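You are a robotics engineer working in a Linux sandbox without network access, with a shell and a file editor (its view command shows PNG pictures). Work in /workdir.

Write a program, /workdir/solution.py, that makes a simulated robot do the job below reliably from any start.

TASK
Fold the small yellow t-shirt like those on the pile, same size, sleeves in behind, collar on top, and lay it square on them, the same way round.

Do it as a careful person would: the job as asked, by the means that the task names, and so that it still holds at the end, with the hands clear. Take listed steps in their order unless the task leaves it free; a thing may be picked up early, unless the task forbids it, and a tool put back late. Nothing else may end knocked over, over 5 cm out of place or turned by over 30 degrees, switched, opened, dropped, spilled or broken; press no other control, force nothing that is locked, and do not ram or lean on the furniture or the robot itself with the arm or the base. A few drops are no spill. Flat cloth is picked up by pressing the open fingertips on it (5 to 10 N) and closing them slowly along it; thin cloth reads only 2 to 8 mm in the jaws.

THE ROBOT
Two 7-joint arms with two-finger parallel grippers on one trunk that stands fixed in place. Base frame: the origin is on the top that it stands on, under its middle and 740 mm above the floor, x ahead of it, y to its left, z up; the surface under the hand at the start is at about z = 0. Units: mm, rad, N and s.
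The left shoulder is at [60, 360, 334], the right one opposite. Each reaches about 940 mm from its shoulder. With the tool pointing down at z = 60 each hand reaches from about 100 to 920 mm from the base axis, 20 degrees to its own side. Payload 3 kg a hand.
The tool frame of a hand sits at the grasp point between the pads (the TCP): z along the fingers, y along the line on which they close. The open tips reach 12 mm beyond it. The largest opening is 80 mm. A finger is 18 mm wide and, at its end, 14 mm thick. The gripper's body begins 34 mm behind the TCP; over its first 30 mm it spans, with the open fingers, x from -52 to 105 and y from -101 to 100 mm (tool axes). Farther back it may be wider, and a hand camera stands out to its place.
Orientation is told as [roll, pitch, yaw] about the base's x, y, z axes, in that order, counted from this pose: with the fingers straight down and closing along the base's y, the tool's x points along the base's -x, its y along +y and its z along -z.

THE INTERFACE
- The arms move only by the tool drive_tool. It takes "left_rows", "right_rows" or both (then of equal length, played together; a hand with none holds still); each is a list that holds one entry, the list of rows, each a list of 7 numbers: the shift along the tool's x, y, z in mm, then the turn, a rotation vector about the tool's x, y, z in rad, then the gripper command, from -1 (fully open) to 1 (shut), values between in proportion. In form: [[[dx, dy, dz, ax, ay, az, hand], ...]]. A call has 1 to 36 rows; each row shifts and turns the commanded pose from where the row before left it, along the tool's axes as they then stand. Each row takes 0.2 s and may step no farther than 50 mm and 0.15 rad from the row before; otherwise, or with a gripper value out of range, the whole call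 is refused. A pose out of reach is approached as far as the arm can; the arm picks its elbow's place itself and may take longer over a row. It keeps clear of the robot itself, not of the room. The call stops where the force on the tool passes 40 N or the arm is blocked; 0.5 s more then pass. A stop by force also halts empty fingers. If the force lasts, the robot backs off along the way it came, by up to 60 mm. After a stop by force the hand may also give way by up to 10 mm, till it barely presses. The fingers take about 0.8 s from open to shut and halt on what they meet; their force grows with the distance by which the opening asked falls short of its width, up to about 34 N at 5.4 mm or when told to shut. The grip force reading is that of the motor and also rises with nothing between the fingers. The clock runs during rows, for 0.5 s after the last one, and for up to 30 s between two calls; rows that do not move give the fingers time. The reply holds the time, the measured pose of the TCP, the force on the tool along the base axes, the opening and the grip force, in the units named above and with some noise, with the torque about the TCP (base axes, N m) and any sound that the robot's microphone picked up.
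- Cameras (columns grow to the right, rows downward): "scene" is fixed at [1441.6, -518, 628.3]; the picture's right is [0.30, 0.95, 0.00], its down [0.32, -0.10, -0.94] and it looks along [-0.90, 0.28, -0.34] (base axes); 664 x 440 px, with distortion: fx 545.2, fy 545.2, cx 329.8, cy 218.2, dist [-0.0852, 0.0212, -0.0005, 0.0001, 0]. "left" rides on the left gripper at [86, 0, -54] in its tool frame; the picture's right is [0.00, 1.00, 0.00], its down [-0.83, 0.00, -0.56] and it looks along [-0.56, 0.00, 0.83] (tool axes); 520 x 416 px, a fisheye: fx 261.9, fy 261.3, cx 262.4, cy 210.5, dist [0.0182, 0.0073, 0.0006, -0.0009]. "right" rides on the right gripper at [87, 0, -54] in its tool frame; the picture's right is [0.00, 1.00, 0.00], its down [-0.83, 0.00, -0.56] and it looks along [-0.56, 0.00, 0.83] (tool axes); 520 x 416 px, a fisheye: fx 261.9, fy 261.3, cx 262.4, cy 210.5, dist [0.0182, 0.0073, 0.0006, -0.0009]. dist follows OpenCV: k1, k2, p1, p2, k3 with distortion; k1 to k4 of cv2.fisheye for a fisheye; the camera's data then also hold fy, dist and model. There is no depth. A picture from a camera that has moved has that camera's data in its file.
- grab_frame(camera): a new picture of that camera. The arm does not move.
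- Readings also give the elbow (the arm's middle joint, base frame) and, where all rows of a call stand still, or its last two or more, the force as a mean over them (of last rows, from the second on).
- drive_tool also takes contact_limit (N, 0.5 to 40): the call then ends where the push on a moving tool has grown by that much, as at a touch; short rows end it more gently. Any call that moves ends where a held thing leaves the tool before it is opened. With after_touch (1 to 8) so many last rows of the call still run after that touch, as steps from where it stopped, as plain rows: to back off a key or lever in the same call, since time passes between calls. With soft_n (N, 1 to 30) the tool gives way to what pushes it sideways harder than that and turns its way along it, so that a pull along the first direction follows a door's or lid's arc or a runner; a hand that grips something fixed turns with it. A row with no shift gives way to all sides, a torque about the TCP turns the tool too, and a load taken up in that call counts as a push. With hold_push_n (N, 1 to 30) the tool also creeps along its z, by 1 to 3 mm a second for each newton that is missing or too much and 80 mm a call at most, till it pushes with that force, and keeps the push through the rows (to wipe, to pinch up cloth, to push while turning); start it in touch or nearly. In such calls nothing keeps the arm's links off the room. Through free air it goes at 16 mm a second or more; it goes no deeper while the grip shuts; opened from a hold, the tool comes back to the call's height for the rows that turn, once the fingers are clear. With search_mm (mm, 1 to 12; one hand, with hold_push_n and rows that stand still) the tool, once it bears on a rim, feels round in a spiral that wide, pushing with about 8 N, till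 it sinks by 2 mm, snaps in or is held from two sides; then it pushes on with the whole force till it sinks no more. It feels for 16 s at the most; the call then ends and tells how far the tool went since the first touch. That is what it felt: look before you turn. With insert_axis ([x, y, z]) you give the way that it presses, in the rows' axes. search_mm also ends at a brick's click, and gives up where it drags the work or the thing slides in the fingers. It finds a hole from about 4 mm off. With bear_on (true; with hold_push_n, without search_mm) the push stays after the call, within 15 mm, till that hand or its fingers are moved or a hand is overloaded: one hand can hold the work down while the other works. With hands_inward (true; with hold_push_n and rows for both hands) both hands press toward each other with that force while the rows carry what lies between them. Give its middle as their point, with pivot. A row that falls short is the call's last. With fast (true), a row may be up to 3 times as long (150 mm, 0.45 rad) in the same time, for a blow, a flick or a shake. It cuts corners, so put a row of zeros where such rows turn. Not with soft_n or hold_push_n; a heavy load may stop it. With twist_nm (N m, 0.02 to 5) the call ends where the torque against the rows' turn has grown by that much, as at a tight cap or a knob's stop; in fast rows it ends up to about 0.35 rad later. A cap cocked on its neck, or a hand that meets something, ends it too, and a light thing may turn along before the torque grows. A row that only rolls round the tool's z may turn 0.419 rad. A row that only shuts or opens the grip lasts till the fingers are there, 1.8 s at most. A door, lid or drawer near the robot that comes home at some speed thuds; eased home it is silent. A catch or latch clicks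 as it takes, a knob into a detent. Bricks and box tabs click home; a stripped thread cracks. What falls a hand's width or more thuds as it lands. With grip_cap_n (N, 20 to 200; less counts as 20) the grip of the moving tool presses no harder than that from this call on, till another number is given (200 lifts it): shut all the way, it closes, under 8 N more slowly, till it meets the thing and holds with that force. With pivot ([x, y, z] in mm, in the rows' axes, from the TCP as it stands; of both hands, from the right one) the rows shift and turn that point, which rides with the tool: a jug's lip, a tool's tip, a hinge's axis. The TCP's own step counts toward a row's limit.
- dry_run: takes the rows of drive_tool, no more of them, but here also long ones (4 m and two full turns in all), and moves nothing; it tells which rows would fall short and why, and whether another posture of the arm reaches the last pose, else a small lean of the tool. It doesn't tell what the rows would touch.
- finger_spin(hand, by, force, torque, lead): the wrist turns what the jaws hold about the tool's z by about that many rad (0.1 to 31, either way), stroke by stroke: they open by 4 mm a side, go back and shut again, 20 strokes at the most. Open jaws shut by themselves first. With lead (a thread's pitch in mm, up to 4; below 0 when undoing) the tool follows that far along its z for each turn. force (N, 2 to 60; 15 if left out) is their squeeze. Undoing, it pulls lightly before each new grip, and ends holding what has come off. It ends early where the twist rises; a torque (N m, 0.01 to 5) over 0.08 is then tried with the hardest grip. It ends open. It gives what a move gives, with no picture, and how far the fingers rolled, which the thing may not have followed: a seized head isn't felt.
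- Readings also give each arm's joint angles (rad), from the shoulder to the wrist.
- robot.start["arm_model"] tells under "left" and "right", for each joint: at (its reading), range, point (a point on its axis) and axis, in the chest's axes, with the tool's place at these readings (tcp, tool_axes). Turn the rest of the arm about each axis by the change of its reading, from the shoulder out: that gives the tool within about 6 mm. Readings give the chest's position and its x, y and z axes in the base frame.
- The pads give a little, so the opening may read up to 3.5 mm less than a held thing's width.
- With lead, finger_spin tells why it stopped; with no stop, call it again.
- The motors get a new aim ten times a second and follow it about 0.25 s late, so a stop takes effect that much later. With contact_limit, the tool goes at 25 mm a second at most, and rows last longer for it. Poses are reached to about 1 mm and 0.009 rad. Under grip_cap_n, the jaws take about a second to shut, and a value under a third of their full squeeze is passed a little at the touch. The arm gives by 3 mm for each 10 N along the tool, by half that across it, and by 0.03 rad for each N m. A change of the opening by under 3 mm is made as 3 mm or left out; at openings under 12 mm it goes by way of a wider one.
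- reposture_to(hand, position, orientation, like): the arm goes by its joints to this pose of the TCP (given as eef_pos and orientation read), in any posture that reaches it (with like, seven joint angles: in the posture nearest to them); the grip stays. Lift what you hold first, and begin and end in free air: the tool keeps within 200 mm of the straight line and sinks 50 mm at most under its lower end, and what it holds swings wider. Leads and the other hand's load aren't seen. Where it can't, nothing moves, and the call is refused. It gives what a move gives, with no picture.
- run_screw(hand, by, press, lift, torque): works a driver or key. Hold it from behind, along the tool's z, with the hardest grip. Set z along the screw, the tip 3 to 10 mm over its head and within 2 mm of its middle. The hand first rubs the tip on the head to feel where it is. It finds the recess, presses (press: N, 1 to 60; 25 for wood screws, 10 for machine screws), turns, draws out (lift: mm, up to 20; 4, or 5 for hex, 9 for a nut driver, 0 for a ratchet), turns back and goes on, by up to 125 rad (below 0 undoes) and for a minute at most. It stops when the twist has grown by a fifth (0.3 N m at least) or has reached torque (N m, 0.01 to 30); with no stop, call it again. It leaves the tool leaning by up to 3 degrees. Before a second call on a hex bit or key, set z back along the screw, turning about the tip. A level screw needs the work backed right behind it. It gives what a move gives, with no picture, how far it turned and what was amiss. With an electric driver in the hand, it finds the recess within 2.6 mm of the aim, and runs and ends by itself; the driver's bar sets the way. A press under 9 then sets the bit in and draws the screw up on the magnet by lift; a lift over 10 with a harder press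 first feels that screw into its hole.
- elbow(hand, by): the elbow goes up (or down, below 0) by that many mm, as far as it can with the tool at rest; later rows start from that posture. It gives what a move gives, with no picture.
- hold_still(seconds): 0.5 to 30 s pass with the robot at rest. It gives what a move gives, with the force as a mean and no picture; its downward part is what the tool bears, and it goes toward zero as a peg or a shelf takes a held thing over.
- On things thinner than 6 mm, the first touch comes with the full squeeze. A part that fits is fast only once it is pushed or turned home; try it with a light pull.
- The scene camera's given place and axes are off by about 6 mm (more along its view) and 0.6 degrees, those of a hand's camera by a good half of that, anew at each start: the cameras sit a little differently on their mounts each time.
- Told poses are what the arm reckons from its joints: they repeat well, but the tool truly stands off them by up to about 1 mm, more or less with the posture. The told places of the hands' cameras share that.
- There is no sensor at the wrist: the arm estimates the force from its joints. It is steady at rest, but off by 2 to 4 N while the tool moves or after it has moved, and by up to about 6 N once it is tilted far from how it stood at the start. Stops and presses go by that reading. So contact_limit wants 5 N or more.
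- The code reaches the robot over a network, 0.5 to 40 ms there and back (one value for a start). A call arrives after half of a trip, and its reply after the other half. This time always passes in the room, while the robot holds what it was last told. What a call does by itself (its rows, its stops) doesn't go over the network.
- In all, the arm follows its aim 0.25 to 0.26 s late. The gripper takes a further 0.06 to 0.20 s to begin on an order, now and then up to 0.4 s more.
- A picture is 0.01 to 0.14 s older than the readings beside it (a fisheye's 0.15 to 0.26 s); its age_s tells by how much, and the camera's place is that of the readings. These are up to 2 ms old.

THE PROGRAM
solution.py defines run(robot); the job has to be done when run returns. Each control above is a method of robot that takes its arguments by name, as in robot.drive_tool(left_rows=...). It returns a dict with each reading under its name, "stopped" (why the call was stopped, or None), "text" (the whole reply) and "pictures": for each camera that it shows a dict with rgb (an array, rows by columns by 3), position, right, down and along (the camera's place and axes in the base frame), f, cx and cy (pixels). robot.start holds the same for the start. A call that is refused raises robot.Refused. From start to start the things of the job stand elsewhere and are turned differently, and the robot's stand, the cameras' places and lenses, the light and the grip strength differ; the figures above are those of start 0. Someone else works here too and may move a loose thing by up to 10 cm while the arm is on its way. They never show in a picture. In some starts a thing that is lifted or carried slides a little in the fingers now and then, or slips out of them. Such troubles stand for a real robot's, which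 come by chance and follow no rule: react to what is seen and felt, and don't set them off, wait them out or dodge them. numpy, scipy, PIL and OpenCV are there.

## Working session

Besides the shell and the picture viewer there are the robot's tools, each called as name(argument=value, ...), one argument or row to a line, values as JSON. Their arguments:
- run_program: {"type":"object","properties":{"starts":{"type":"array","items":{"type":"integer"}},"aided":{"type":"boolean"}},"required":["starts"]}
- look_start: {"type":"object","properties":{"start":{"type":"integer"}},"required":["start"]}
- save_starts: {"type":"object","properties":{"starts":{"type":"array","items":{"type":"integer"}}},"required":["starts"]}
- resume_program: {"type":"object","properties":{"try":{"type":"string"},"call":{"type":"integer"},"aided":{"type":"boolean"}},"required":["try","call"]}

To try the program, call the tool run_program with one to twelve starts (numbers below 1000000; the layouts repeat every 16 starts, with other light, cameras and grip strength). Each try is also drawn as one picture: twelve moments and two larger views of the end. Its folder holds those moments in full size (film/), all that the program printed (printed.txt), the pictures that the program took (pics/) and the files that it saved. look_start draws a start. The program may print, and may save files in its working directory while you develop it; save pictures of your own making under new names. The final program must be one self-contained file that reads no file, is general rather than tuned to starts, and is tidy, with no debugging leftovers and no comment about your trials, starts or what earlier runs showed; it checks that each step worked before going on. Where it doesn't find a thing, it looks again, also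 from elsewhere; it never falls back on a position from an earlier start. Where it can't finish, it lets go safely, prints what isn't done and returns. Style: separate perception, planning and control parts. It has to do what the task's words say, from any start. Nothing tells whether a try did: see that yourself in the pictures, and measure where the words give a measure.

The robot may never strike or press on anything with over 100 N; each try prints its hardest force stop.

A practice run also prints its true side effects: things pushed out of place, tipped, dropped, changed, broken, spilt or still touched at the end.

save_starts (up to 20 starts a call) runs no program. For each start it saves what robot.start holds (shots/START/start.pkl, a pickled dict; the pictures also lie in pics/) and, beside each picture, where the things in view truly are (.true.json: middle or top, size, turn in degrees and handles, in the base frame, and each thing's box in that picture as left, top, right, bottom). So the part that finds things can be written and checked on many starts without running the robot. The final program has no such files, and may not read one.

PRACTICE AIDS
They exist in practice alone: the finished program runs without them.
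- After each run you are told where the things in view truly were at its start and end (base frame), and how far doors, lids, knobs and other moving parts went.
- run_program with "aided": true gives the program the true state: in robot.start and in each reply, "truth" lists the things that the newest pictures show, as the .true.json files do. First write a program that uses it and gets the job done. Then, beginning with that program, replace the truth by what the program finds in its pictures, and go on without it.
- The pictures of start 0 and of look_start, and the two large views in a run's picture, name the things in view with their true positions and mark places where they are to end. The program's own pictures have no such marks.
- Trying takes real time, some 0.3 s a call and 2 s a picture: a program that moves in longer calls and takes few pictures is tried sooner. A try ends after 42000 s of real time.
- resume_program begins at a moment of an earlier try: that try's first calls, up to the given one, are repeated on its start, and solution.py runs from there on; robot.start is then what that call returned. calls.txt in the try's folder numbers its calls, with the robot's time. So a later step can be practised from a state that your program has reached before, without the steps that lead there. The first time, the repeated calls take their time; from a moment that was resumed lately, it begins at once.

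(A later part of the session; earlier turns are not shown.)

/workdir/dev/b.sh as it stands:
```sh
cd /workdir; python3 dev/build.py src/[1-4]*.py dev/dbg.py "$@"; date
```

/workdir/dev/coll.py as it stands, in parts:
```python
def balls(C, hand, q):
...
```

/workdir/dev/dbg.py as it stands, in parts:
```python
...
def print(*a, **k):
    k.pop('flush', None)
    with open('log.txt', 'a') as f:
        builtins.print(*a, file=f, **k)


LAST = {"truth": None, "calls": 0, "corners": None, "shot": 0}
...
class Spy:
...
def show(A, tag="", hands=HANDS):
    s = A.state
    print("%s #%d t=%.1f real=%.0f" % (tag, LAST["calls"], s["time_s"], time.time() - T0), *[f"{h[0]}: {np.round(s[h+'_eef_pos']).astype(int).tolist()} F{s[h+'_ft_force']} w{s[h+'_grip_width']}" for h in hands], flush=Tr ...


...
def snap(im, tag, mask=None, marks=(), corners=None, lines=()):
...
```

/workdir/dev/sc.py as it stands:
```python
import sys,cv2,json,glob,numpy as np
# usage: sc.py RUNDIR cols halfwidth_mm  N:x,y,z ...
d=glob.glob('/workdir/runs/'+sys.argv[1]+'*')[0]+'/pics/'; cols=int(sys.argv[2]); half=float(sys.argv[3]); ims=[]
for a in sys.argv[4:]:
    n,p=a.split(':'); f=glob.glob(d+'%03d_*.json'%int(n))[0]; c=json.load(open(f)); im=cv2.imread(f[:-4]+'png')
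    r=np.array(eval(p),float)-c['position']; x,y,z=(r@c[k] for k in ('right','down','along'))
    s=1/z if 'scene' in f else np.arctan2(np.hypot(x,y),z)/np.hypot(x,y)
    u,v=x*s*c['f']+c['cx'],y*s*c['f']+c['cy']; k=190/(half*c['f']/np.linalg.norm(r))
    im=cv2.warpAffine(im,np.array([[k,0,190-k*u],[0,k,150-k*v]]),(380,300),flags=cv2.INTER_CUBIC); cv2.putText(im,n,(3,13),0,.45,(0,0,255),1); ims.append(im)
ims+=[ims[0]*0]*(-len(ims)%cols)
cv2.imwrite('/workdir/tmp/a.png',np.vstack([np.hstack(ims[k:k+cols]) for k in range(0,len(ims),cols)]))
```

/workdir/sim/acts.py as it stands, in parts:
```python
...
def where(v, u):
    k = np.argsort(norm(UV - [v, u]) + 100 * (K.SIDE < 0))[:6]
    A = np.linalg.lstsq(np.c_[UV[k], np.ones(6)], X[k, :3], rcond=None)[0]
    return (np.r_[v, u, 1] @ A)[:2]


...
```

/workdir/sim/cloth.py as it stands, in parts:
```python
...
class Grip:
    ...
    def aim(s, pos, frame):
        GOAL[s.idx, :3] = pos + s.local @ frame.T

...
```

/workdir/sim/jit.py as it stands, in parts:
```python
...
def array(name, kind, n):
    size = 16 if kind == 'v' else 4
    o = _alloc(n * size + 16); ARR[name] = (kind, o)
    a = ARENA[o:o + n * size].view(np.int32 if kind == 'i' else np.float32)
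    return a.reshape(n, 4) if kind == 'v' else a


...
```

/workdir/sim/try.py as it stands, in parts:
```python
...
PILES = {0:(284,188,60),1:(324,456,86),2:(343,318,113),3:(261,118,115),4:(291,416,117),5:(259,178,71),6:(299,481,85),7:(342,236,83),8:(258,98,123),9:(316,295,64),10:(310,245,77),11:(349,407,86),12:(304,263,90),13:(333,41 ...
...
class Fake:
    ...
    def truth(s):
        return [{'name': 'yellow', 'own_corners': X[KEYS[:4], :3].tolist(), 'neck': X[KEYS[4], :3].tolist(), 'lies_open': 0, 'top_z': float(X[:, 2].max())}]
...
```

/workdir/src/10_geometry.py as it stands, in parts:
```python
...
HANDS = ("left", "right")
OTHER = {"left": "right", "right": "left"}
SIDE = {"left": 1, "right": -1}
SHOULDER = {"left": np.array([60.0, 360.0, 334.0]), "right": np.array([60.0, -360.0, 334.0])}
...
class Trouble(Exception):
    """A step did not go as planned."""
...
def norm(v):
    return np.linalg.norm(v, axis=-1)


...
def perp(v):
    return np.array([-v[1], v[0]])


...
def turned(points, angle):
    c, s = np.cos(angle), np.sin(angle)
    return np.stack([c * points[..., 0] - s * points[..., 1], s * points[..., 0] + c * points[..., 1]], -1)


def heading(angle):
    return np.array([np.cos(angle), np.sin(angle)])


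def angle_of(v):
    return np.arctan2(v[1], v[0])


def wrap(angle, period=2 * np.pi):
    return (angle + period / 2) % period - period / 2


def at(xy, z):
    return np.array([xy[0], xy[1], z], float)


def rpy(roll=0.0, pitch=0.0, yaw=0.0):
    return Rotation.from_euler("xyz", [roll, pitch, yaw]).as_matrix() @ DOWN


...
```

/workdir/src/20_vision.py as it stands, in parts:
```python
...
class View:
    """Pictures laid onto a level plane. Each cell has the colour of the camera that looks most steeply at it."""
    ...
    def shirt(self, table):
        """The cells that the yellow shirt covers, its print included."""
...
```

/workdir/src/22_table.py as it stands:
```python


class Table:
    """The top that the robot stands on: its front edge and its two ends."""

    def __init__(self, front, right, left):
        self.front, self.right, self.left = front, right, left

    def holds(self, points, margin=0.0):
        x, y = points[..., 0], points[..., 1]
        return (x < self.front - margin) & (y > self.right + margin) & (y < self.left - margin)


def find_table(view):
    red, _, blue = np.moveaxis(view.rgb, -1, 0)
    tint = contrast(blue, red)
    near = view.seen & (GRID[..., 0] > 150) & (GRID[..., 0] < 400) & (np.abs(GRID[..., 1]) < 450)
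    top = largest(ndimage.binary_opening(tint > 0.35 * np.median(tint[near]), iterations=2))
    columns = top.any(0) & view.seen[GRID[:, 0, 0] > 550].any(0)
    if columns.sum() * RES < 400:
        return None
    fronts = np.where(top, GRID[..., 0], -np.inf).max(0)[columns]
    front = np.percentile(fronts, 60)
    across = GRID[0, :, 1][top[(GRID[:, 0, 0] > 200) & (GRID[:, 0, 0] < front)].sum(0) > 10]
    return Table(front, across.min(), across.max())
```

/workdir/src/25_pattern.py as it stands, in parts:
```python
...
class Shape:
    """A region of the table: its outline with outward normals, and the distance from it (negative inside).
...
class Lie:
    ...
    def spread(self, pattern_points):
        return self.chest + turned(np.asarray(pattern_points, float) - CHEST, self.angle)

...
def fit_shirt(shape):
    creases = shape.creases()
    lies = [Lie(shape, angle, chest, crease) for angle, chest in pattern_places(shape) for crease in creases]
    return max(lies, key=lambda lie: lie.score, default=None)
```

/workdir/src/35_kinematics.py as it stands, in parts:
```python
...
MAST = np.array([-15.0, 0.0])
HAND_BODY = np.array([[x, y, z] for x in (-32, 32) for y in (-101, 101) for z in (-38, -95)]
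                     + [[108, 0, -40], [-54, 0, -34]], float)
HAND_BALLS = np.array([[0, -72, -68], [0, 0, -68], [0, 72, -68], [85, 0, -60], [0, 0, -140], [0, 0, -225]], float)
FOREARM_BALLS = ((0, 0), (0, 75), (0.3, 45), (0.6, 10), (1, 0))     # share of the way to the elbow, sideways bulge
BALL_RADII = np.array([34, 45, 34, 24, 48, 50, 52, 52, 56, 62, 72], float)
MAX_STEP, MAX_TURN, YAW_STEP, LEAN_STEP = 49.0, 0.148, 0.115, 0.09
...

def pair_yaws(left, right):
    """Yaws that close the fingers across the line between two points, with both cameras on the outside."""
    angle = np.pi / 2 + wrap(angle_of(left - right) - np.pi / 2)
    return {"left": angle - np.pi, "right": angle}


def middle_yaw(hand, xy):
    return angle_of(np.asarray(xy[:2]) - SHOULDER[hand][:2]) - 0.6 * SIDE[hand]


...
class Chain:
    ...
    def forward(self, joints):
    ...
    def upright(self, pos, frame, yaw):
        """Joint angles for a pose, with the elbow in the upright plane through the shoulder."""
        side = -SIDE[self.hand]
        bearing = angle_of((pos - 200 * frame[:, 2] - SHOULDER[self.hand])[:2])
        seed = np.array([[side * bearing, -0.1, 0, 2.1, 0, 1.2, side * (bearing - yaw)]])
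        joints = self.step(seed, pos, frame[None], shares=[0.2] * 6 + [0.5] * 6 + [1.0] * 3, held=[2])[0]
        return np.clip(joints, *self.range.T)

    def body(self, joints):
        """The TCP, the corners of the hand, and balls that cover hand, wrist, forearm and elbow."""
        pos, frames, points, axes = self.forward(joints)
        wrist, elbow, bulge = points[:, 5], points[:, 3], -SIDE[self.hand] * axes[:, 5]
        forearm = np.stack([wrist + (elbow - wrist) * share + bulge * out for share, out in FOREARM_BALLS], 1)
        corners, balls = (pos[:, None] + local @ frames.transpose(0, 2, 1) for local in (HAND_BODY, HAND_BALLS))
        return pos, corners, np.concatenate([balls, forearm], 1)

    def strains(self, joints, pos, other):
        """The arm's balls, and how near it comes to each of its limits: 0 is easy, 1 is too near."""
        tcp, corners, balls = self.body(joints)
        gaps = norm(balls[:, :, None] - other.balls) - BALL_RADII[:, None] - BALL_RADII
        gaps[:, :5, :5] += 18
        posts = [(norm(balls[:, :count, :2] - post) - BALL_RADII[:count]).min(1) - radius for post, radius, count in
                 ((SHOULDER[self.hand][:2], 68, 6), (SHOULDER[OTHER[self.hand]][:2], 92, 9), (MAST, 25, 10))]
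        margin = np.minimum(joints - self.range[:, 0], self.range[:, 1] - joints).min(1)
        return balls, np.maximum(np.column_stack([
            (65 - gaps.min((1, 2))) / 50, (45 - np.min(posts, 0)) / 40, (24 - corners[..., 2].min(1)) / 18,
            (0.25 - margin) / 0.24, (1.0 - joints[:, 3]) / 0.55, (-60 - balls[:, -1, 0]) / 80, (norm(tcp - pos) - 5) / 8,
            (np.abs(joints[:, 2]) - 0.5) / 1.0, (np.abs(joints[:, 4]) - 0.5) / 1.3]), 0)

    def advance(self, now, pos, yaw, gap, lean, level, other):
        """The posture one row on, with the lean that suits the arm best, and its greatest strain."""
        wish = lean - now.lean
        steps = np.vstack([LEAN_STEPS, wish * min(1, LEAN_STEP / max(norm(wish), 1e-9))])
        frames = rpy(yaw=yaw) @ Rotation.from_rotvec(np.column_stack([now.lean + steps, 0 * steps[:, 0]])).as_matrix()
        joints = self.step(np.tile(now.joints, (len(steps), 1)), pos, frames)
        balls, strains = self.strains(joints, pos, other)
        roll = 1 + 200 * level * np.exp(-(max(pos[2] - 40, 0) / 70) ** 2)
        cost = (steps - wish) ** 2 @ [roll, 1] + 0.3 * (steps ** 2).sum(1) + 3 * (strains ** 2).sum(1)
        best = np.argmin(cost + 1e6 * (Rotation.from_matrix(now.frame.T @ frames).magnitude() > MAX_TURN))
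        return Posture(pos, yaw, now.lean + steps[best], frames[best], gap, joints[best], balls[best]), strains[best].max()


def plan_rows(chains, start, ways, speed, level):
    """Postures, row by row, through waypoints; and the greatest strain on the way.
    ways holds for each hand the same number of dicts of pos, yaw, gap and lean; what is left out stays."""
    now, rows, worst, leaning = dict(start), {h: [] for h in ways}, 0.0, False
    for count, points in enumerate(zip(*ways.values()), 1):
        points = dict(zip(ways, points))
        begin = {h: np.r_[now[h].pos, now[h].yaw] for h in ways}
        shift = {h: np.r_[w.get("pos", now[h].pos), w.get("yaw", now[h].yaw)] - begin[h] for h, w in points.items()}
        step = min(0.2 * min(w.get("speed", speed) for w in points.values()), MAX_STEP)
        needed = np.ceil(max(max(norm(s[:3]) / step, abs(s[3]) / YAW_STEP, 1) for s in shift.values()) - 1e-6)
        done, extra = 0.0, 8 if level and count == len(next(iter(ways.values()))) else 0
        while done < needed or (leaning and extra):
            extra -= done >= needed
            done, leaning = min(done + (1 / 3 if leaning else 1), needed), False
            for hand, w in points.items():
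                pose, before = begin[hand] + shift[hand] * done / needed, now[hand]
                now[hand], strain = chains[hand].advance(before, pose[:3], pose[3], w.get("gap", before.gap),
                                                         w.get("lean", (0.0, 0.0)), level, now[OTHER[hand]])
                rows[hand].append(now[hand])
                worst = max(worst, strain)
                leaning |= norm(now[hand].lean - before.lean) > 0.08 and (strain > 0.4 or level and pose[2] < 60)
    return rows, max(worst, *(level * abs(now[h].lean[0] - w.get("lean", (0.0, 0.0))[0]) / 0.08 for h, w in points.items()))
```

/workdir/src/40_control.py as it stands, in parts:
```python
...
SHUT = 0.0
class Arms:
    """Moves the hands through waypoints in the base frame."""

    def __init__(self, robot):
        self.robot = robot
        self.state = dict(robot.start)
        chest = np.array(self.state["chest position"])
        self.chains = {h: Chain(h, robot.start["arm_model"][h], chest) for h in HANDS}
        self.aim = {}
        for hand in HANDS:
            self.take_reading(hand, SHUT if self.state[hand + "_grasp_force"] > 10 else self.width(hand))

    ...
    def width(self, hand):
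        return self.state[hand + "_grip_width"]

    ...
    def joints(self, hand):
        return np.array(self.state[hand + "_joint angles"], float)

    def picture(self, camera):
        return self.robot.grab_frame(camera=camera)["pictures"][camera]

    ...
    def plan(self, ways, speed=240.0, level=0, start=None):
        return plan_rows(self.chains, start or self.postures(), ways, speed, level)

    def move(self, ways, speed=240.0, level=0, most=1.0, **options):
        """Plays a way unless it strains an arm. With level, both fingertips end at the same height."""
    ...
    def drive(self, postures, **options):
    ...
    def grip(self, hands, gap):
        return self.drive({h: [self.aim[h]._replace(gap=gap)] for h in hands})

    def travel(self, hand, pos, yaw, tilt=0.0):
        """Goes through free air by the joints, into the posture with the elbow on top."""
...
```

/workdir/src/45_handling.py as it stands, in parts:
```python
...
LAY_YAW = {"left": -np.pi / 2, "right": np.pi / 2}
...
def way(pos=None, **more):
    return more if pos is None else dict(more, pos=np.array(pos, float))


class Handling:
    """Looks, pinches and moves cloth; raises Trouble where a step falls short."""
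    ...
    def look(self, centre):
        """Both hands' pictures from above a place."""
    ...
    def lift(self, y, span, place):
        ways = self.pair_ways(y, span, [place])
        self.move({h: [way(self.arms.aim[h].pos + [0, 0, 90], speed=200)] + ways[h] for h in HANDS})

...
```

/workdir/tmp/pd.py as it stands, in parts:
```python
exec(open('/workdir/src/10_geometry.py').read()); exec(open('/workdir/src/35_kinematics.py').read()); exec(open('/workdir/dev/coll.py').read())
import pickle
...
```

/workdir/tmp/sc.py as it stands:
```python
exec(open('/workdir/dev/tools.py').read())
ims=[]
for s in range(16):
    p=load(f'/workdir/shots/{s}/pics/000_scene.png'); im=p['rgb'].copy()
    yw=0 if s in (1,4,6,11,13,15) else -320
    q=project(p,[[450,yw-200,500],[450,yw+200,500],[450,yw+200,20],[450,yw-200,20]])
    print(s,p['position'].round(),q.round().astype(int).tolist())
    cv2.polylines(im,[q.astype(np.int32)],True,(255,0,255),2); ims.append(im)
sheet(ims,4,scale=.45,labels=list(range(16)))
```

View /workdir/tmp/a.png

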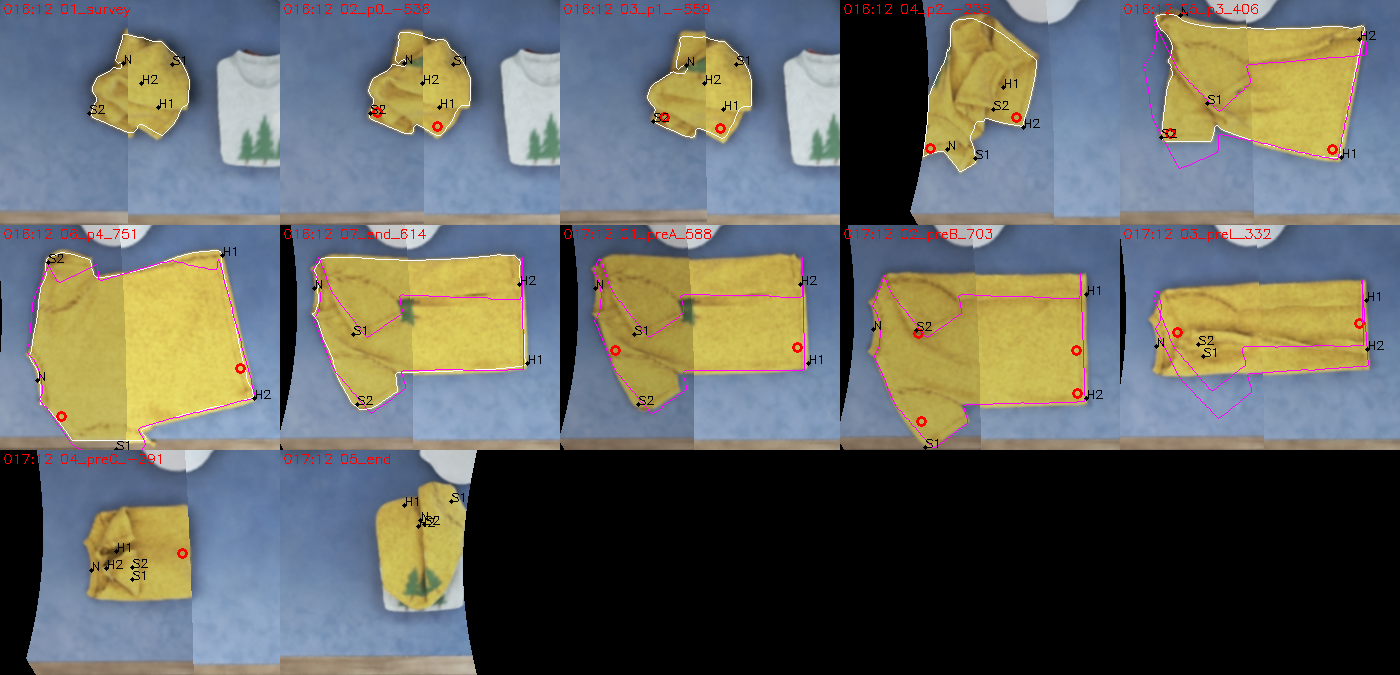

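```bash
cd /workdir; ls runs/017_start12/pics runs/019_start12/pics runs/020_start12/pics | tr '\n' ' '; python3 dev/sc.py 017 3 130 20:300,-170,10 21:300,-470,10 18:320,-300,20; cat runs/019_start12/log.txt runs/020_start12/log.txt | cut -c1-200
```

```text
runs/017_start12/pics: 105_right.json 105_right.png 106_left.json 106_left.png 107_right.json 107_right.png 114_scene.json 114_scene.png 118_left.json 118_left.png 119_right.json 119_right.png 126_scene.json 126_scene.png 128_left.json 128_left.png 129_right.json 129_right.png 137_scene.json 137_scene.png 139_scene.json 139_scene.png 142_left.json 142_left.png 143_right.json 143_right.png 150_scene.json 150_scene.png 151_right.json 151_right.png 153_scene.json 153_scene.png 155_scene.json 155_scene.png 157_scene.json 157_scene.png 159_left.json 159_left.png 160_scene.json 160_scene.png  runs/019_start12/pics: 131_right.json 131_right.png 132_left.json 132_left.png 133_right.json 133_right.png  runs/020_start12/pics: 131_right.json 131_right.png 132_left.json 132_left.png 133_right.json 133_right.png 138_scene.json 138_scene.png 139_left.json 139_left.png 140_right.json 140_right.png 142_scene.json 142_scene.png 146_left.json 146_left.png 147_right.json 147_right.png 148_scene.json 148_scene.png 152_scene.json 152_scene.png 154_scene.json 154_scene.png 155_right.json 155_right.png 157_scene.json 157_scene.png    box 418.0 172.0 full 429.0 175.0 angle 93.3 centre [ 296. -337.]
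   truth [[239, -128, 8], [338, -126, 12], [352, -454, 18], [327, -464, 7]] neck [333, -547, 2] open 0.51 top 37.0
   strain 0.31
pressed #4 t=196.8 real=161 l: [215, -152, 16] F[0.7, -0.8, 14.5] w5.5 r: [349, -142, 18] F[-0.6, -5.0, 16.3] w7.8
      ["left joints allow a turn about the tool's z of: [4.363, -1.222]", "right joints allow a turn about the tool's z of: [5.411, -1.745]", 'stops so far: 2, the hardest at 40 N']
   strain 0.36
   !! short #5 {'left': ([295.0, -264.0, 465.0], [294.0, -267.0, 457.0], [1.1, 0.0, 0.2, 1.9, -0.8, 0.6, 1.5]), 'right': ([426.0, -299.0, 465.0], [423.0, -302.0, 458.0], [0.3, -0.4, -0.2, 2.2, 0.1, 1.
       ["left joints allow a turn about the tool's z of: [5.061, -0.524]", "right joints allow a turn about the tool's z of: [5.061, -1.047]", 'stops so far: 2, the hardest at 40 N']
   box 418.0 172.0 full 429.0 175.0 angle 93.3 centre [ 296. -337.]
   truth [[239, -128, 8], [338, -126, 12], [352, -454, 18], [327, -464, 7]] neck [333, -547, 2] open 0.51 top 37.0
   strain 0.31
pressed #4 t=194.1 real=130 l: [214, -151, 16] F[-0.3, -1.1, 9.6] w5.1 r: [350, -142, 18] F[-2.1, -3.6, 12.5] w4.4
   strain 0.38
top #5 t=196.8 real=167 l: [318, -99, 200] F[-0.4, 0.7, -3.2] w3.6 r: [452, -120, 200] F[-0.6, -1.8, -1.9] w3.4
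   truth [[346, -91, 205], [440, -116, 188], [362, -333, 19], [335, -333, 7]] neck [308, -413, 2] open 0.41 top 216.0
   end -373.0 hands -55.0
   strain 0.23
folded #9 t=200.1 real=222 l: [285, -329, 39] F[-0.9, -1.1, 0.9] w4.0 r: [421, -348, 38] F[-1.3, 0.2, 0.1] w3.4
   strain 0.15
   ~ elbow left t 205.8 [0.3, -0.2, 0.7, 2.0, 0.2, 1.3, -0.7]
   box 221.0 182.0 full 231.0 207.0 angle 73.5 centre [ 329. -302.]
   truth [[303, -343, 41], [415, -360, 28], [365, -347, 20], [334, -342, 7]] neck [309, -421, 2] open 0.3 top 54.0
   strain 0.33
pressed #18 t=220.4 real=477 l: [284, -191, 17] F[-1.2, -1.0, 10.1] w6.3 r: [414, -226, 22] F[-2.3, -3.1, 12.8] w7.6
   strain 0.44
hung #20 t=223.8 real=539 l: [248, -304, 314] F[-2.7, -0.2, -0.2] w4.6 r: [381, -344, 316] F[-2.9, -0.6, -1.0] w7.0
   strain 0.76
   strain 2.73Traceback (most recent call last):
  File "/workdir/dev/sc.py", line 5, in <module>
    n,p=a.split(':'); f=glob.glob(d+'%03d_*.json'%int(n))[0]; c=json.load(open(f)); im=cv2.imread(f[:-4]+'png')
                        ~~~~~~~~~~~~~~~~~~~~~~~~~~~~~~~~~^^^
IndexError: list index out of range
```

View /workdir/tmp/a.png

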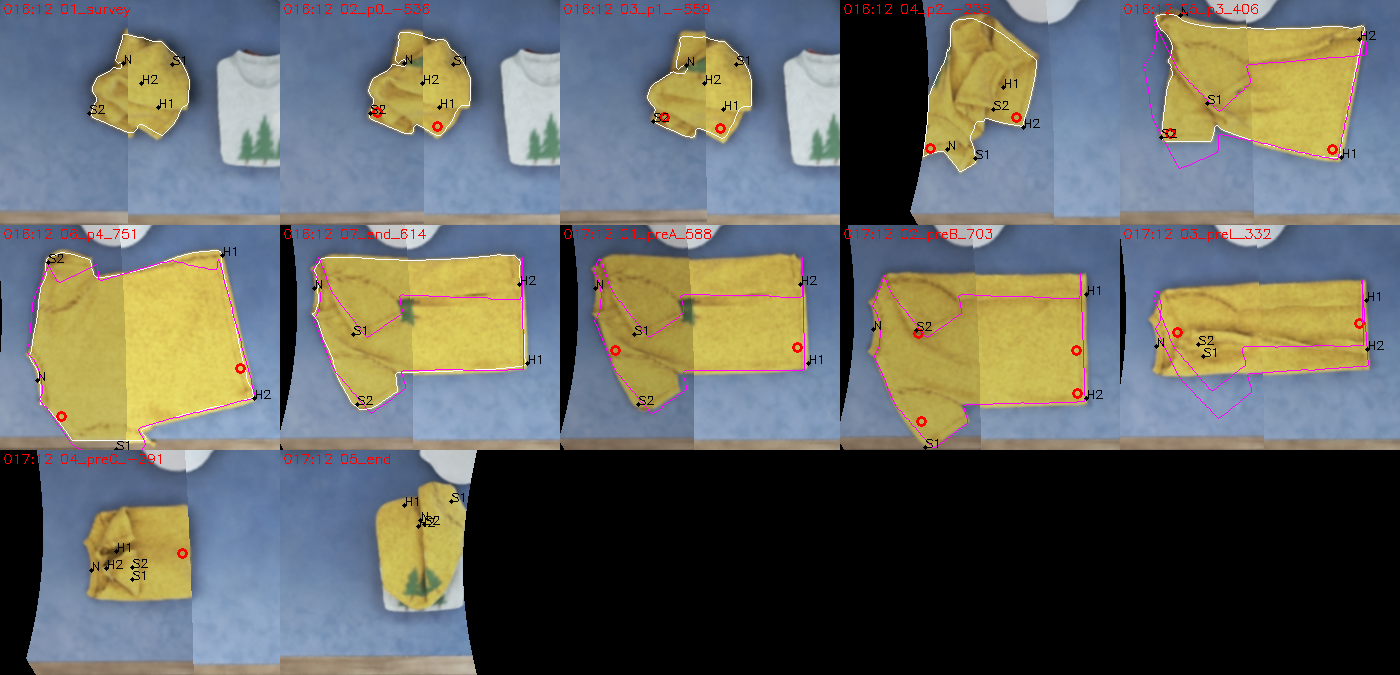

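```bash
cd /workdir; python3 dev/sc.py 017 3 130 128:300,-170,10 129:300,-470,10 126:320,-300,20; cp tmp/a.png tmp/b.png; python3 dev/sc.py 020 3 150 146:340,-300,20 147:340,-330,20 148:340,-300,20; python3 -c "
import cv2,numpy as np
cv2.imwrite('/workdir/tmp/a.png',np.vstack([cv2.imread('/workdir/tmp/b.png'),cv2.imread('/workdir/tmp/a.png')]))"
```

```text
(no output)
```

View /workdir/tmp/a.png

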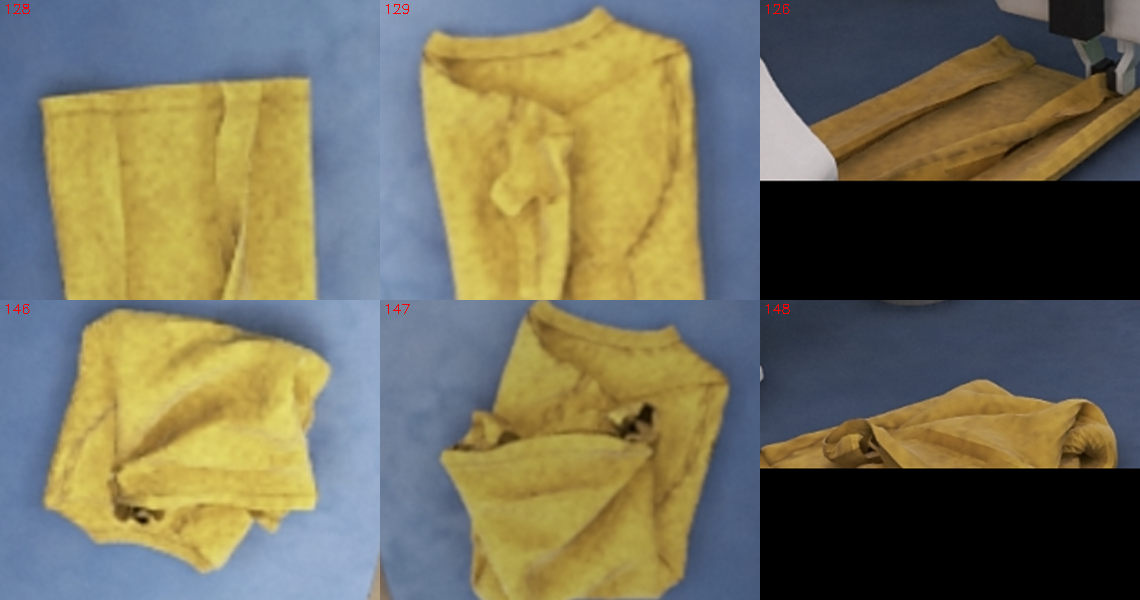

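```bash
cd /workdir; cat tmp/pr.py | head -20; cat > tmp/pv.py <<'EOF'
exec(open('/workdir/tmp/pr.py').read().split("def options")[0])
def opts(h,p,ang,z):
    res=[]; f=heading(ang-np.pi/2); d=heading(ang)*SIDE[h]
    for off in (0,-.3,.3):
        yaw=ang+off-np.pi*(h=='left'); mid=middle_yaw(h,p); yaw=mid+wrap(yaw-mid)
        for lean in (-.15,0,.15,.3,.45,.6):
            R=Rotation.from_rotvec(np.cross([0,0,1],at(heading(ang+off)*SIDE[h]*lean,0))).as_matrix()@rpy(yaw=yaw); pos=at(p,z)
            if (pos+HAND_BODY@R.T)[:,2].min()<6: continue
            q=C[h].upright(pos,R,yaw); x,ff,pts,ax=C[h].forward(q[None])
            if norm(x[0]-pos)>4 or Rotation.from_matrix(ff[0].T@R).magnitude()>.03 or np.minimum(q-C[h].range[:,0],C[h].range[:,1]-q).min()<.04 or q[3]<.55 or pts[0,3,0]<-150: continue
            b,r,n=balls(C[h],h,q); m=np.array([k in ('wrist','link7','hand','cam','finger') for k in n]); o=np.array([k in ('base','shoulder') for k in n])
            own=min((norm(b[m][:,None]-b[o][None])-r[m][:,None]-r[o][None]).min(),(norm(b[:,:2]-[-15,0])-r-np.where(b[:,2]<150,45,20)).min())
            if own>5: res.append((off,lean,b,r,own,n,q))
    return res
def best(mid,ang,z,half=70):
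    d=heading(ang); Lo=opts('left',mid+d*half,ang,z); Ro=opts('right',mid-d*half,ang,z); top=(-99,'L%d R%d'%(len(Lo),len(Ro)))
    for l in Lo:
        for r in Ro:
            if l[0] or r[0]: continue
            D=norm(l[2][:,None]-r[2][None])-l[3][:,None]-r[3][None]; i,j=np.unravel_index(D.argmin(),D.shape)
            k=min(D.min(),l[4],r[4]); 
            if k>top[0]: top=(k,'l%.2f r%.2f %s-%s own%d'%(l[1],r[1],l[5][i],r[5][j],r[4]))
    return '%3d %-34s'%top
for ang in (0,15,180):
  builtins.print('angle',ang)
  for y in (150,50,-50,-100,-150,-200):
    builtins.print('%4d'%y,*[best(np.array([x,y]),np.radians(ang),20) for x in (255,290,330,380)],flush=True)
EOF
python3 tmp/pv.py
```

```text
import sys; sys.argv=['x','0']
src=open('/workdir/sim/try.py').read(); exec(src[:src.index("sid = int(sys.argv[1])")])
os.chdir('/workdir/tmp'); F=Fake(0,0); A=Arms(F); C=A.chains
def options(h,p,out,z,rolls=(0,)):
    res=[]
    for cam in (1,-1):
        yaw=angle_of(-out*cam); mid=middle_yaw(h,p); yaw=mid+wrap(yaw-mid)
        for lean in (-.4,-.2,0,.2,.35,.55,.75):
          for roll in rolls:
            R=rpy(yaw=yaw)@Rotation.from_rotvec([roll,-lean*cam,0]).as_matrix(); pos=at(p,z)
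            if (pos+HAND_BODY@R.T)[:,2].min()<FLOOR(z): continue
            q=C[h].upright(pos,R,yaw); x,f,pts,ax=C[h].forward(q[None])
            if norm(x[0]-pos)>4 or Rotation.from_matrix(f[0].T@R).magnitude()>.03 or np.minimum(q-C[h].range[:,0],C[h].range[:,1]-q).min()<.06 or q[3]<.5 or pts[0,3,0]<-130: continue
            b,r,n=balls(C[h],h,q); m=np.array([k in ('wrist','link7','hand','cam','finger') for k in n]); o=np.array([k in ('base','shoulder') for k in n])
            own=min((norm(b[m][:,None]-b[o][None])-r[m][:,None]-r[o][None]).min(),(norm(b[:,:2]-[-15,0])-r-np.where(b[:,2]<150,45,20)).min())
            res.append((cam,lean,roll,b,r,own))
    return res
FLOOR=lambda z: 10
def best(mid,ang,z=16,half=70,cams=None,rolls=(0,)):
    d=heading(np.radians(ang)); Lo=options('left',mid+d*half,d,z,rolls); Ro=options('right',mid-d*half,-d,z,rolls); top=(-99,'-')
angle 0
 150  48 l0.45 r0.15 wrist-fore own52        55 l0.45 r0.15 wrist-fore own80        62 l0.45 r0.15 wrist-fore own92        69 l0.45 r0.30 wrist-fore own107     
  50  33 l0.45 r0.00 wrist-link7 own33       41 l0.45 r0.00 wrist-link7 own63       45 l0.45 r0.15 wrist-fore own119       59 l0.45 r0.15 wrist-fore own144     
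 -50  33 l0.45 r0.00 wrist-link7 own56       33 l0.45 r0.00 wrist-link7 own88       33 l0.45 r0.00 wrist-link7 own114      35 l0.45 r0.15 wrist-fore own156     
-100  30 l0.45 r0.00 wrist-link7 own83       30 l0.45 r0.00 wrist-link7 own105      30 l0.45 r0.00 wrist-link7 own127      26 l0.45 r0.00 fore-link7 own160     
-150  -7 l0.45 r-0.15 wrist-link7 own95      -7 l0.45 r-0.15 wrist-link7 own114     28 l0.45 r0.00 wrist-link7 own89       24 l0.45 r0.00 fore-link7 own126     
-200  -8 l0.45 r-0.15 wrist-link7 own64      -8 l0.45 r-0.15 wrist-link7 own92      -8 l0.45 r-0.15 wrist-link7 own103     25 l0.45 r0.00 fore-link7 own96      
angle 15
 150  57 l0.45 r0.30 wrist-fore own73        72 l0.45 r0.15 wrist-fore own80        75 l0.45 r0.15 wrist-wrist own101      79 l0.45 r0.30 wrist-fore own122     
  50  37 l0.45 r0.00 wrist-link7 own37       45 l0.45 r0.15 wrist-fore own78        58 l0.45 r0.15 wrist-fore own118       66 l0.45 r0.15 wrist-wrist own156    
 -50  30 l0.45 r0.00 wrist-link7 own81       30 l0.45 r0.00 wrist-link7 own98       30 l0.45 r0.00 wrist-link7 own122      47 l0.45 r0.15 wrist-fore own148     
-100  -7 l0.45 r-0.15 wrist-link7 own72      28 l0.45 r0.00 wrist-link7 own91       28 l0.45 r0.00 wrist-link7 own115      32 l0.45 r0.15 wrist-fore own139     
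-150  -8 l0.45 r-0.15 wrist-link7 own92      -8 l0.45 r-0.15 wrist-link7 own99      -8 l0.45 r-0.15 wrist-link7 own114     28 l0.45 r0.00 wrist-link7 own116    
-200 -99 L15 R0                             -99 L15 R1                              -7 l0.45 r-0.15 wrist-link7 own89      29 l0.45 r0.00 wrist-link7 own89     
angle 180
 150  -7 l-0.15 r0.45 link7-wrist own131     -7 l-0.15 r0.45 link7-wrist own145     28 l0.00 r0.45 link7-wrist own163      24 l0.00 r0.45 link7-fore own184     
  50  33 l0.00 r0.45 link7-wrist own153      33 l0.00 r0.45 link7-wrist own168      33 l0.00 r0.45 link7-wrist own184      34 l0.15 r0.45 fore-wrist own205     
 -50  33 l0.00 r0.45 link7-wrist own182      41 l0.00 r0.45 link7-wrist own195      44 l0.15 r0.45 fore-wrist own211       59 l0.15 r0.45 fore-wrist own231     
-100  40 l0.00 r0.45 link7-fore own198       46 l0.15 r0.45 fore-wrist own211       55 l0.15 r0.45 fore-wrist own226       66 l0.15 r0.45 fore-wrist own229     
-150  48 l0.15 r0.45 fore-wrist own215       54 l0.15 r0.45 fore-wrist own228       62 l0.15 r0.45 fore-wrist own228       69 l0.30 r0.45 fore-wrist own227     
-200  47 l0.15 r0.45 hand-base own197        61 l0.15 r0.45 fore-wrist own227       70 l0.30 r0.45 fore-wrist own226       79 l0.30 r0.45 fore-wrist own226     
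```

```bash
cd /workdir; cp -r src tmp/src_old; python3 - <<'EOF'
import re
p='/workdir/src/35_kinematics.py'; s=open(p).read()
s=s.replace('''HAND_BODY = np.array([[x, y, z] for x in (-32, 32) for y in (-101, 101) for z in (-38, -95)]
                     + [[108, 0, -40], [-54, 0, -34]], float)''','''HAND_BODY = np.array([[x, y, z] for x in (-32, 32) for y, z in ((-101, -95), (-101, -38), (-55, -38), (55, -38), (101, -38),
                                                                (101, -95))] + [[108, 0, -40], [-54, 0, -34]], float)''')
s=s.replace('''BALL_RADII = np.array([34, 45, 34, 24, 48, 50, 52, 52, 56, 62, 72], float)''','''BALL_RADII = np.array([34, 45, 34, 24, 48, 50, 52, 52, 56, 62, 72, 62, 62, 62, 62], float)
HAND_PART, WRIST_PART, FOREARM_PART, UPPER_PART, ELBOW_BALL = slice(5), slice(8), slice(11), slice(11, None), 10
COLUMN_RADIUS, MAST_RADIUS = 63.0, 25.0''')
s=s.replace('''def pair_yaws(left, right):''','''def ball_gaps(a, radii_a, b, radii_b):
    return norm(a[:, :, None] - b[:, None]) - radii_a[:, None] - radii_b


def column_gap(hand, balls, radii):
    """How near balls come to the column that carries an arm."""
    offset = balls - SHOULDER[hand]
    return (np.hypot(norm(offset[..., :2]), np.maximum(offset[..., 2], 0)) - radii).min(1) - COLUMN_RADIUS


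def pair_yaws(left, right):''')
a=s.index('    def body(self, joints):'); b=s.index('    def advance(self')
s=s[:a]+'''    def body(self, joints):
        """The TCP, the corners of the hand, and balls that cover the arm from the hand to the shoulder."""
        pos, frames, points, axes = self.forward(joints)
        shoulder, wrist, elbow, bulge = SHOULDER[self.hand], points[:, 5], points[:, 3], -SIDE[self.hand] * axes[:, 5]
        arm = [wrist + (elbow - wrist) * share + bulge * out for share, out in FOREARM_BALLS]
        arm += [shoulder + (points[:, 2] - shoulder) * share for share in (0.7, 0.35)]
        arm += [shoulder + axes[:, 1] * out for out in (-55, 55)]
        corners, balls = (pos[:, None] + local @ frames.transpose(0, 2, 1) for local in (HAND_BODY, HAND_BALLS))
        return pos, corners, np.concatenate([balls, np.stack(arm, 1)], 1)

    def strains(self, joints, pos, other, room):
        """The arm's balls, and how near it comes to each of its limits: 0 is easy, 1 is too near."""
        tcp, corners, balls = self.body(joints)
        gaps = ball_gaps(balls, BALL_RADII, other.balls[None], BALL_RADII)
        gaps[:, HAND_PART, HAND_PART] += 18
        wrist, forearm = ((balls[:, part], BALL_RADII[part]) for part in (WRIST_PART, FOREARM_PART))
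        trunk = np.min([ball_gaps(*wrist, balls[:, UPPER_PART], BALL_RADII[UPPER_PART]).min((1, 2)),
                        column_gap(self.hand, *wrist), column_gap(OTHER[self.hand], *forearm) - 15,
                        *(column_gap(hand, corners, 16.0) for hand in HANDS),
                        (norm(balls[..., :2] - MAST) - BALL_RADII).min(1) - MAST_RADIUS], 0)
        ground = (corners[..., 2] - room.ground(corners[..., :2])).min(1)
        margin = np.minimum(joints - self.range[:, 0], self.range[:, 1] - joints).min(1)
        return balls, np.maximum(np.column_stack([
            (62 - gaps.min((1, 2))) / 50, (45 - trunk) / 40, (24 - ground) / 18, (0.25 - margin) / 0.24,
            (1.0 - joints[:, 3]) / 0.55, (-60 - balls[:, ELBOW_BALL, 0]) / 85, (norm(tcp - pos) - 5) / 8,
            (np.abs(joints[:, 2]) - 0.5) / 1.0, (np.abs(joints[:, 4]) - 0.6) / 1.3]), 0)

'''+s[b:]
s=s.replace('def advance(self, now, pos, yaw, gap, lean, level, other):','def advance(self, now, pos, yaw, gap, lean, level, other, room):').replace('self.strains(joints, pos, other)','self.strains(joints, pos, other, room)')
s=s.replace('def plan_rows(chains, start,','def plan_rows(chains, room, start,').replace('level, now[OTHER[hand]])','level, now[OTHER[hand]], room)')
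open(p,'w').write(s)
p='/workdir/src/40_control.py'; s=open(p).read()
s=s.replace('''    def __init__(self, robot):
        self.robot = robot
''','''    def __init__(self, robot, room):
        self.robot, self.room = robot, room
''').replace('plan_rows(self.chains, start','plan_rows(self.chains, self.room, start')
open(p,'w').write(s)
EOF
cat >> src/22_table.py <<'EOF'


class Pile:
    """A stack of folded shirts. Its axes run from the collar to the fold, and across."""

    def __init__(self, centre, angle, length, width, top):
        self.centre, self.angle, self.length, self.width, self.top = centre, angle, length, width, top

    def place(self, along, across=0.0):
        return self.centre + turned(np.array([along, across]), self.angle)

    def local(self, points):
        return turned(points - self.centre, -self.angle)

    def distance(self, points):
        return (np.abs(self.local(points)) - [self.length / 2, self.width / 2]).max(-1)

    def corners(self):
        return np.array([self.place(a * self.length / 2, b * self.width / 2) for a, b in ((1, 1), (-1, 1), (-1, -1), (1, -1))])


class Room:
    """What is known of the table and the pile."""

    def __init__(self):
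        self.table = self.pile = None

    def ground(self, points):
        """The height that the hands have to stay above."""
        height = np.zeros(points.shape[:-1])
        if self.table:
            height -= 2 * np.maximum(points[..., 0] - self.table.front - 15, 0)
        if self.pile:
            height = np.maximum(height, self.pile.top - 2 * np.maximum(self.pile.distance(points) - 10, 0))
        return height
EOF
cat > dev/e16.py <<'EOF'


def see(H, table, centre, tag, height=4.0, fit=True):
    view = View(H.look(centre), height); m = view.shirt(table); S = Shape(m, table.front); L = fit_shirt(S) if fit else None
    LAST["snap"] = lambda marks=(): snap(view.rgb, tag, None, marks, truth(), [L.edge] if L and L.score > 300 else [])
    return view, S, L


def box(S, u):
    (_, _), (a, b), ang = cv2.minAreaRect(S.edge.astype(np.float32))
    ang = angle_of(u) + wrap(np.radians(ang) - angle_of(u), np.pi / 2); u = heading(ang); v = perp(u)
    U, V = np.percentile(S.edge @ u, [7, 93]), np.percentile(S.edge @ v, [12, 88])
    print("   box", np.ptp(U).round(), np.ptp(V).round(), "full", np.ptp(S.edge @ u).round(), np.ptp(S.edge @ v).round(), "angle", np.degrees(ang).round(1), "centre", (U.mean() * u + V.mean() * v).round())
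    return u, v, U, V


def pair(path, span, speed=None, gap=None, out=-.25):
    """path: (xy, z, angle, tilt)"""
    more = dict(speed=speed) if speed else {}
    if gap: more["gap"] = gap
    return {h: [way(at(p + SIDE[h] * span / 2 * heading(a), z), yaw=a - np.pi * (h == "left"), lean=(SIDE[h] * t, out), **more) for p, z, a, t in path] for h in HANDS}


def press(H, force, gap, still=2, steps=4):
    A = H.arms
    rows = {h: [A.aim[h]] * still + [A.aim[h]._replace(gap=gap * (1 - k)) for k in np.r_[np.arange(1, steps + 1) / steps]] for h in HANDS}
    A.drive(rows, hold_push_n=force); show(A, "pressed")
    for _ in range(2):
        if max(A.width(h) for h in HANDS) > 9:
            A.grip(HANDS, SHUT); show(A, "again")


def go(H, ways, **o):
    rows, s = H.arms.plan(ways, level=o.get("level", 0))
    if s > 1.25: raise Trouble("strain %.2f" % s)
    H.arms.move(ways, most=1.25, **o)
    print("   strain %.2f" % s, *["%s q%s real%s" % (h[0], rows[h][-1].joints.round(1)[[0, 2, 4]], H.arms.joints(h).round(1)[[0, 2, 4]]) for h in rows])


def leave(H, back):
    A = H.arms; aim = A.aim
    go(H, {h: [way(gap=30, lean=aim[h].lean), way(aim[h].pos + at(back, 22), speed=110, lean=aim[h].lean), way(aim[h].pos + at(back, 130), lean=(0, aim[h].lean[1]))] for h in HANDS})


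def zpass(H, L, table, y):
    A = H.arms; side = 1 if (L.spread([100, 200]) - L.spread([0, 200]))[0] > 0 else -1
    pts = sorted((L.spread([v * side, u]) for v, u in ((90, 14), (90, 384))), key=lambda p: -p[1]); LAST["snap"](pts)
    grips = dict(zip(HANDS, pts)); yaws = pair_yaws(**grips)
    go(H, {h: [way(at(grips[h], 130), yaw=yaws[h], gap=44), way(at(grips[h], 36))] for h in HANDS}, level=1)
    press(H, 8, 44)
    P = lambda path, speed=None: pair([(np.array([x, y]), z, np.pi / 2, t) for x, z, t in path], 366, speed, out=0); xh = table.front - 40
    H.lift(y, 366, (430, 400)); show(A, "lifted")
    go(H, P([(table.front + 50, 370, 0), (table.front + 50, 230, 0), (xh - ZP[0][0], ZP[0][1], 0)])); show(A, "drawn"); A.picture("scene"); A.picture("right")
    go(H, P([(xh - a, z, t) for a, z, t in ZP[1:3]], 130)); A.picture("scene"); A.picture("right")
    go(H, P([(xh - a, z, t) for a, z, t in ZP[3:]], 130)); show(A, "laid"); A.picture("scene")
    leave(H, np.array([25., 0]))


def run(robot):
    room = Room(); room.table = table = Table(FRONT, -786, 700); p = PILES[SID]
    room.pile = pile = Pile(np.array(p[:2], float), np.radians(p[2] - 90), 229, 189, 42)
    A = Arms(Spy(robot), room); H = Handling(A); Y = np.array([0, 1.])
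    for h in HANDS:
        A.aim[h] = A.aim[h]._replace(yaw=LAY_YAW[h] + wrap(A.aim[h].yaw - LAY_YAW[h]))
    try:
        if "Z" in STAGES:
            view, S, L = see(H, table, (340, -330), "preZ"); zpass(H, L, table, STATION)
        view, S, _ = see(H, table, (370, STATION), "strip", 10, False); A.picture("scene"); u, v, U, V = box(S, -Y)
        g = u * (U[1] - 215) + v * V.mean(); span = min(np.ptp(V) - 40, 146); LAST["snap"]([g + v * span / 2, g - v * span / 2])
        if "U" in STAGES:
            a = angle_of(u) % (2 * np.pi) - np.pi / 2
            for h in HANDS: A.travel(h, A.pos(h), LAY_YAW[h], .1) if abs(A.joints(h)[2]) > .3 else 0
            go(H, pair([(g, 200, a, 0), (g, 42, a, 0)], span + 10, gap=50), level=1)
            press(H, 10, 50); A.picture("scene"); g = (A.pos("left") + A.pos("right"))[:2] / 2
            go(H, pair([(g, 120, a, 0), (g + [0, 40], 320, a, 0)], span, 140)); show(A, "hung"); A.picture("scene"); A.picture("right")
            turn = pile.angle + np.pi / 2
            go(H, pair([(np.array([360, -40.]), 330, np.pi / 2, 0)], span)); A.picture("scene")
            go(H, pair([(pile.place(-40), 330, turn, .3), (pile.place(-100), 290, turn, .6)], span, 120)); A.picture("scene"); A.picture("right")
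            go(H, pair([(pile.place(s), z, turn, .7) for s, z in ((-95, 255), (-50, 215), (0, 170))], span, 100)); A.picture("scene"); A.picture("right")
            go(H, pair([(pile.place(s), z, turn, .7) for s, z in ((55, 118), (90, 85), (108, 74))], span, 100)); show(A, "put"); A.picture("scene")
            leave(H, heading(pile.angle) * 28)
            A.move({"right": [way((400, -100, 430))], "left": [way((400, min(pile.centre[1] + 86, 420), 430))]})
            view = View([A.picture("left")], 62); A.picture("scene"); snap(view.rgb, "end", None, corners=truth(), lines=[pile.corners()])
            box(Shape(view.shirt(table)), heading(pile.angle)); print("pile", p)
    except Trouble as e:
        print("TROUBLE", e); show(A, "trouble")


SID, FRONT, STAGES, STATION = 12, 516, "ZU", -285
ZP = [(215, 190, 0), (150, 165, .3), (105, 105, .5), (70, 58, .6), (30, 36, .6), (0, 28, .6)]
EOF
bash dev/b.sh dev/e16.py; cat tmp/pre.py; cd sim; time LAYERS=1 python3 try.py 12 0 "exec(open('/workdir/tmp/pre.py').read())"; cat /workdir/tmp/fake/f0_start12/log.txt | cut -c1-200
```

```text
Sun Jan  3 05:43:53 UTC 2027
K.flat(np.array([290.,-330]),np.pi/2+.05,1); X[:,0]=np.maximum(X[:,0],X[:,0]); K.advance(10)
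for h in HANDS:
    F.reposture_to(h,[340,-330+130*SIDE[h],430],[0,0,LAY_YAW[h]],F.ch[h].upright(np.array([340,-330+130*SIDE[h],430.]),rpy(0,0,LAY_YAW[h]),LAY_YAW[h])); F.start.update(F.st)
call 1 reposture [ 340 -200  430] [ 521. -205.  339.] ['clear -64 Llink7-Rfore']
calls 34 time 46 real 5
   truth [[146, -544, 2], [455, -529, 2], [520, -219, -10], [46, -243, 2]] neck [280, -134, 2] open 0 top 2.0000009536743164
   strain 0.31 l q[ 1. -0.  0.] real[ 1. -0.  0.] r q[-0.2 -0.1  0.4] real[-0.2 -0.1  0.4]
pressed #4 t=10.7 real=1 l: [372, -150, 16] F[0.6, 0.3, -0.4] w4.0 r: [389, -519, 16] F[-0.2, 0.6, -0.6] w4.0
lifted #5 t=13.1 real=1 l: [430, -102, 400] F[0.1, 0.2, 0.2] w4.0 r: [430, -468, 400] F[0.3, 0.0, -0.5] w4.0
   strain 0.55 l q[ 1.2  0.  -0. ] real[ 1.2  0.  -0. ] r q[-0.  -0.4 -0.2] real[-0.  -0.4 -0.2]
drawn #6 t=16.8 real=2 l: [261, -102, 190] F[0.5, 0.2, -0.2] w4.0 r: [261, -468, 190] F[-0.1, 0.7, 0.4] w4.0
   strain 0.03 l q[ 0.9 -0.   0.4] real[ 0.9 -0.   0.4] r q[ 0.1 -0.3 -0.1] real[ 0.1 -0.3 -0.1]
   strain 0.00 l q[ 0.7 -0.   0.4] real[ 0.7 -0.   0.4] r q[ 0.1 -0.3  0. ] real[ 0.1 -0.3  0. ]
laid #12 t=20.4 real=2 l: [476, -102, 28] F[-0.1, 0.1, -0.0] w4.0 r: [476, -468, 28] F[-0.3, 0.7, 0.3] w4.0
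   strain 0.00 l q[ 0.8 -0.1  0.3] real[ 0.8 -0.1  0.3] r q[ 0.1 -0.3 -0. ] real[ 0.1 -0.3 -0. ]
   box 392.0 173.0 full 404.0 183.0 angle -89.6 centre [ 389. -279.]
   truth [[334, -484, 2], [424, -483, 2], [329, -171, 6], [432, -180, 2]] neck [402, -83, 2] open 0 top 23.72585678100586
   strain 0.26 l q[ 1.4 -0.2 -0.2] real[ 1.4 -0.2 -0.2] r q[ 0.7 -0.5  0.4] real[ 0.7 -0.5  0.4]
pressed #20 t=31.5 real=3 l: [324, -261, 19] F[1.1, 0.2, -0.3] w8.0 r: [454, -260, 19] F[-1.3, -0.0, 0.7] w8.0
   strain 0.19 l q[ 1.9 -0.7 -0.8] real[ 1.9 -0.7 -0.8] r q[ 0.8 -0.5 -0. ] real[ 0.8 -0.5 -0. ]
hung #22 t=34.4 real=3 l: [322, -221, 320] F[1.4, 0.2, 0.9] w8.0 r: [455, -220, 320] F[-1.2, 0.1, -0.1] w8.0
   strain 0.32 l q[ 1.8 -0.8 -0.7] real[ 1.8 -0.8 -0.7] r q[ 0.7 -0.   0.2] real[ 0.7 -0.   0.2]
   strain 0.58 l q[ 1.2 -1.  -0.4] real[ 1.2 -1.  -0.4] r q[1.  0.2 0.6] real[1.  0.2 0.6]
   strain 0.81 l q[ 1.3 -1.3 -0.9] real[ 1.3 -1.3 -0.9] r q[0.9 0.2 0.7] real[0.9 0.2 0.7]
TROUBLE strain 1.32
trouble #32 t=45.8 real=5 l: [304, 329, 170] F[-0.5, -1.0, 0.7] w8.0 r: [304, 196, 170] F[0.4, 1.1, 0.4] w8.0
real	0m6.104s
user	0m5.620s
sys	0m0.247s
```

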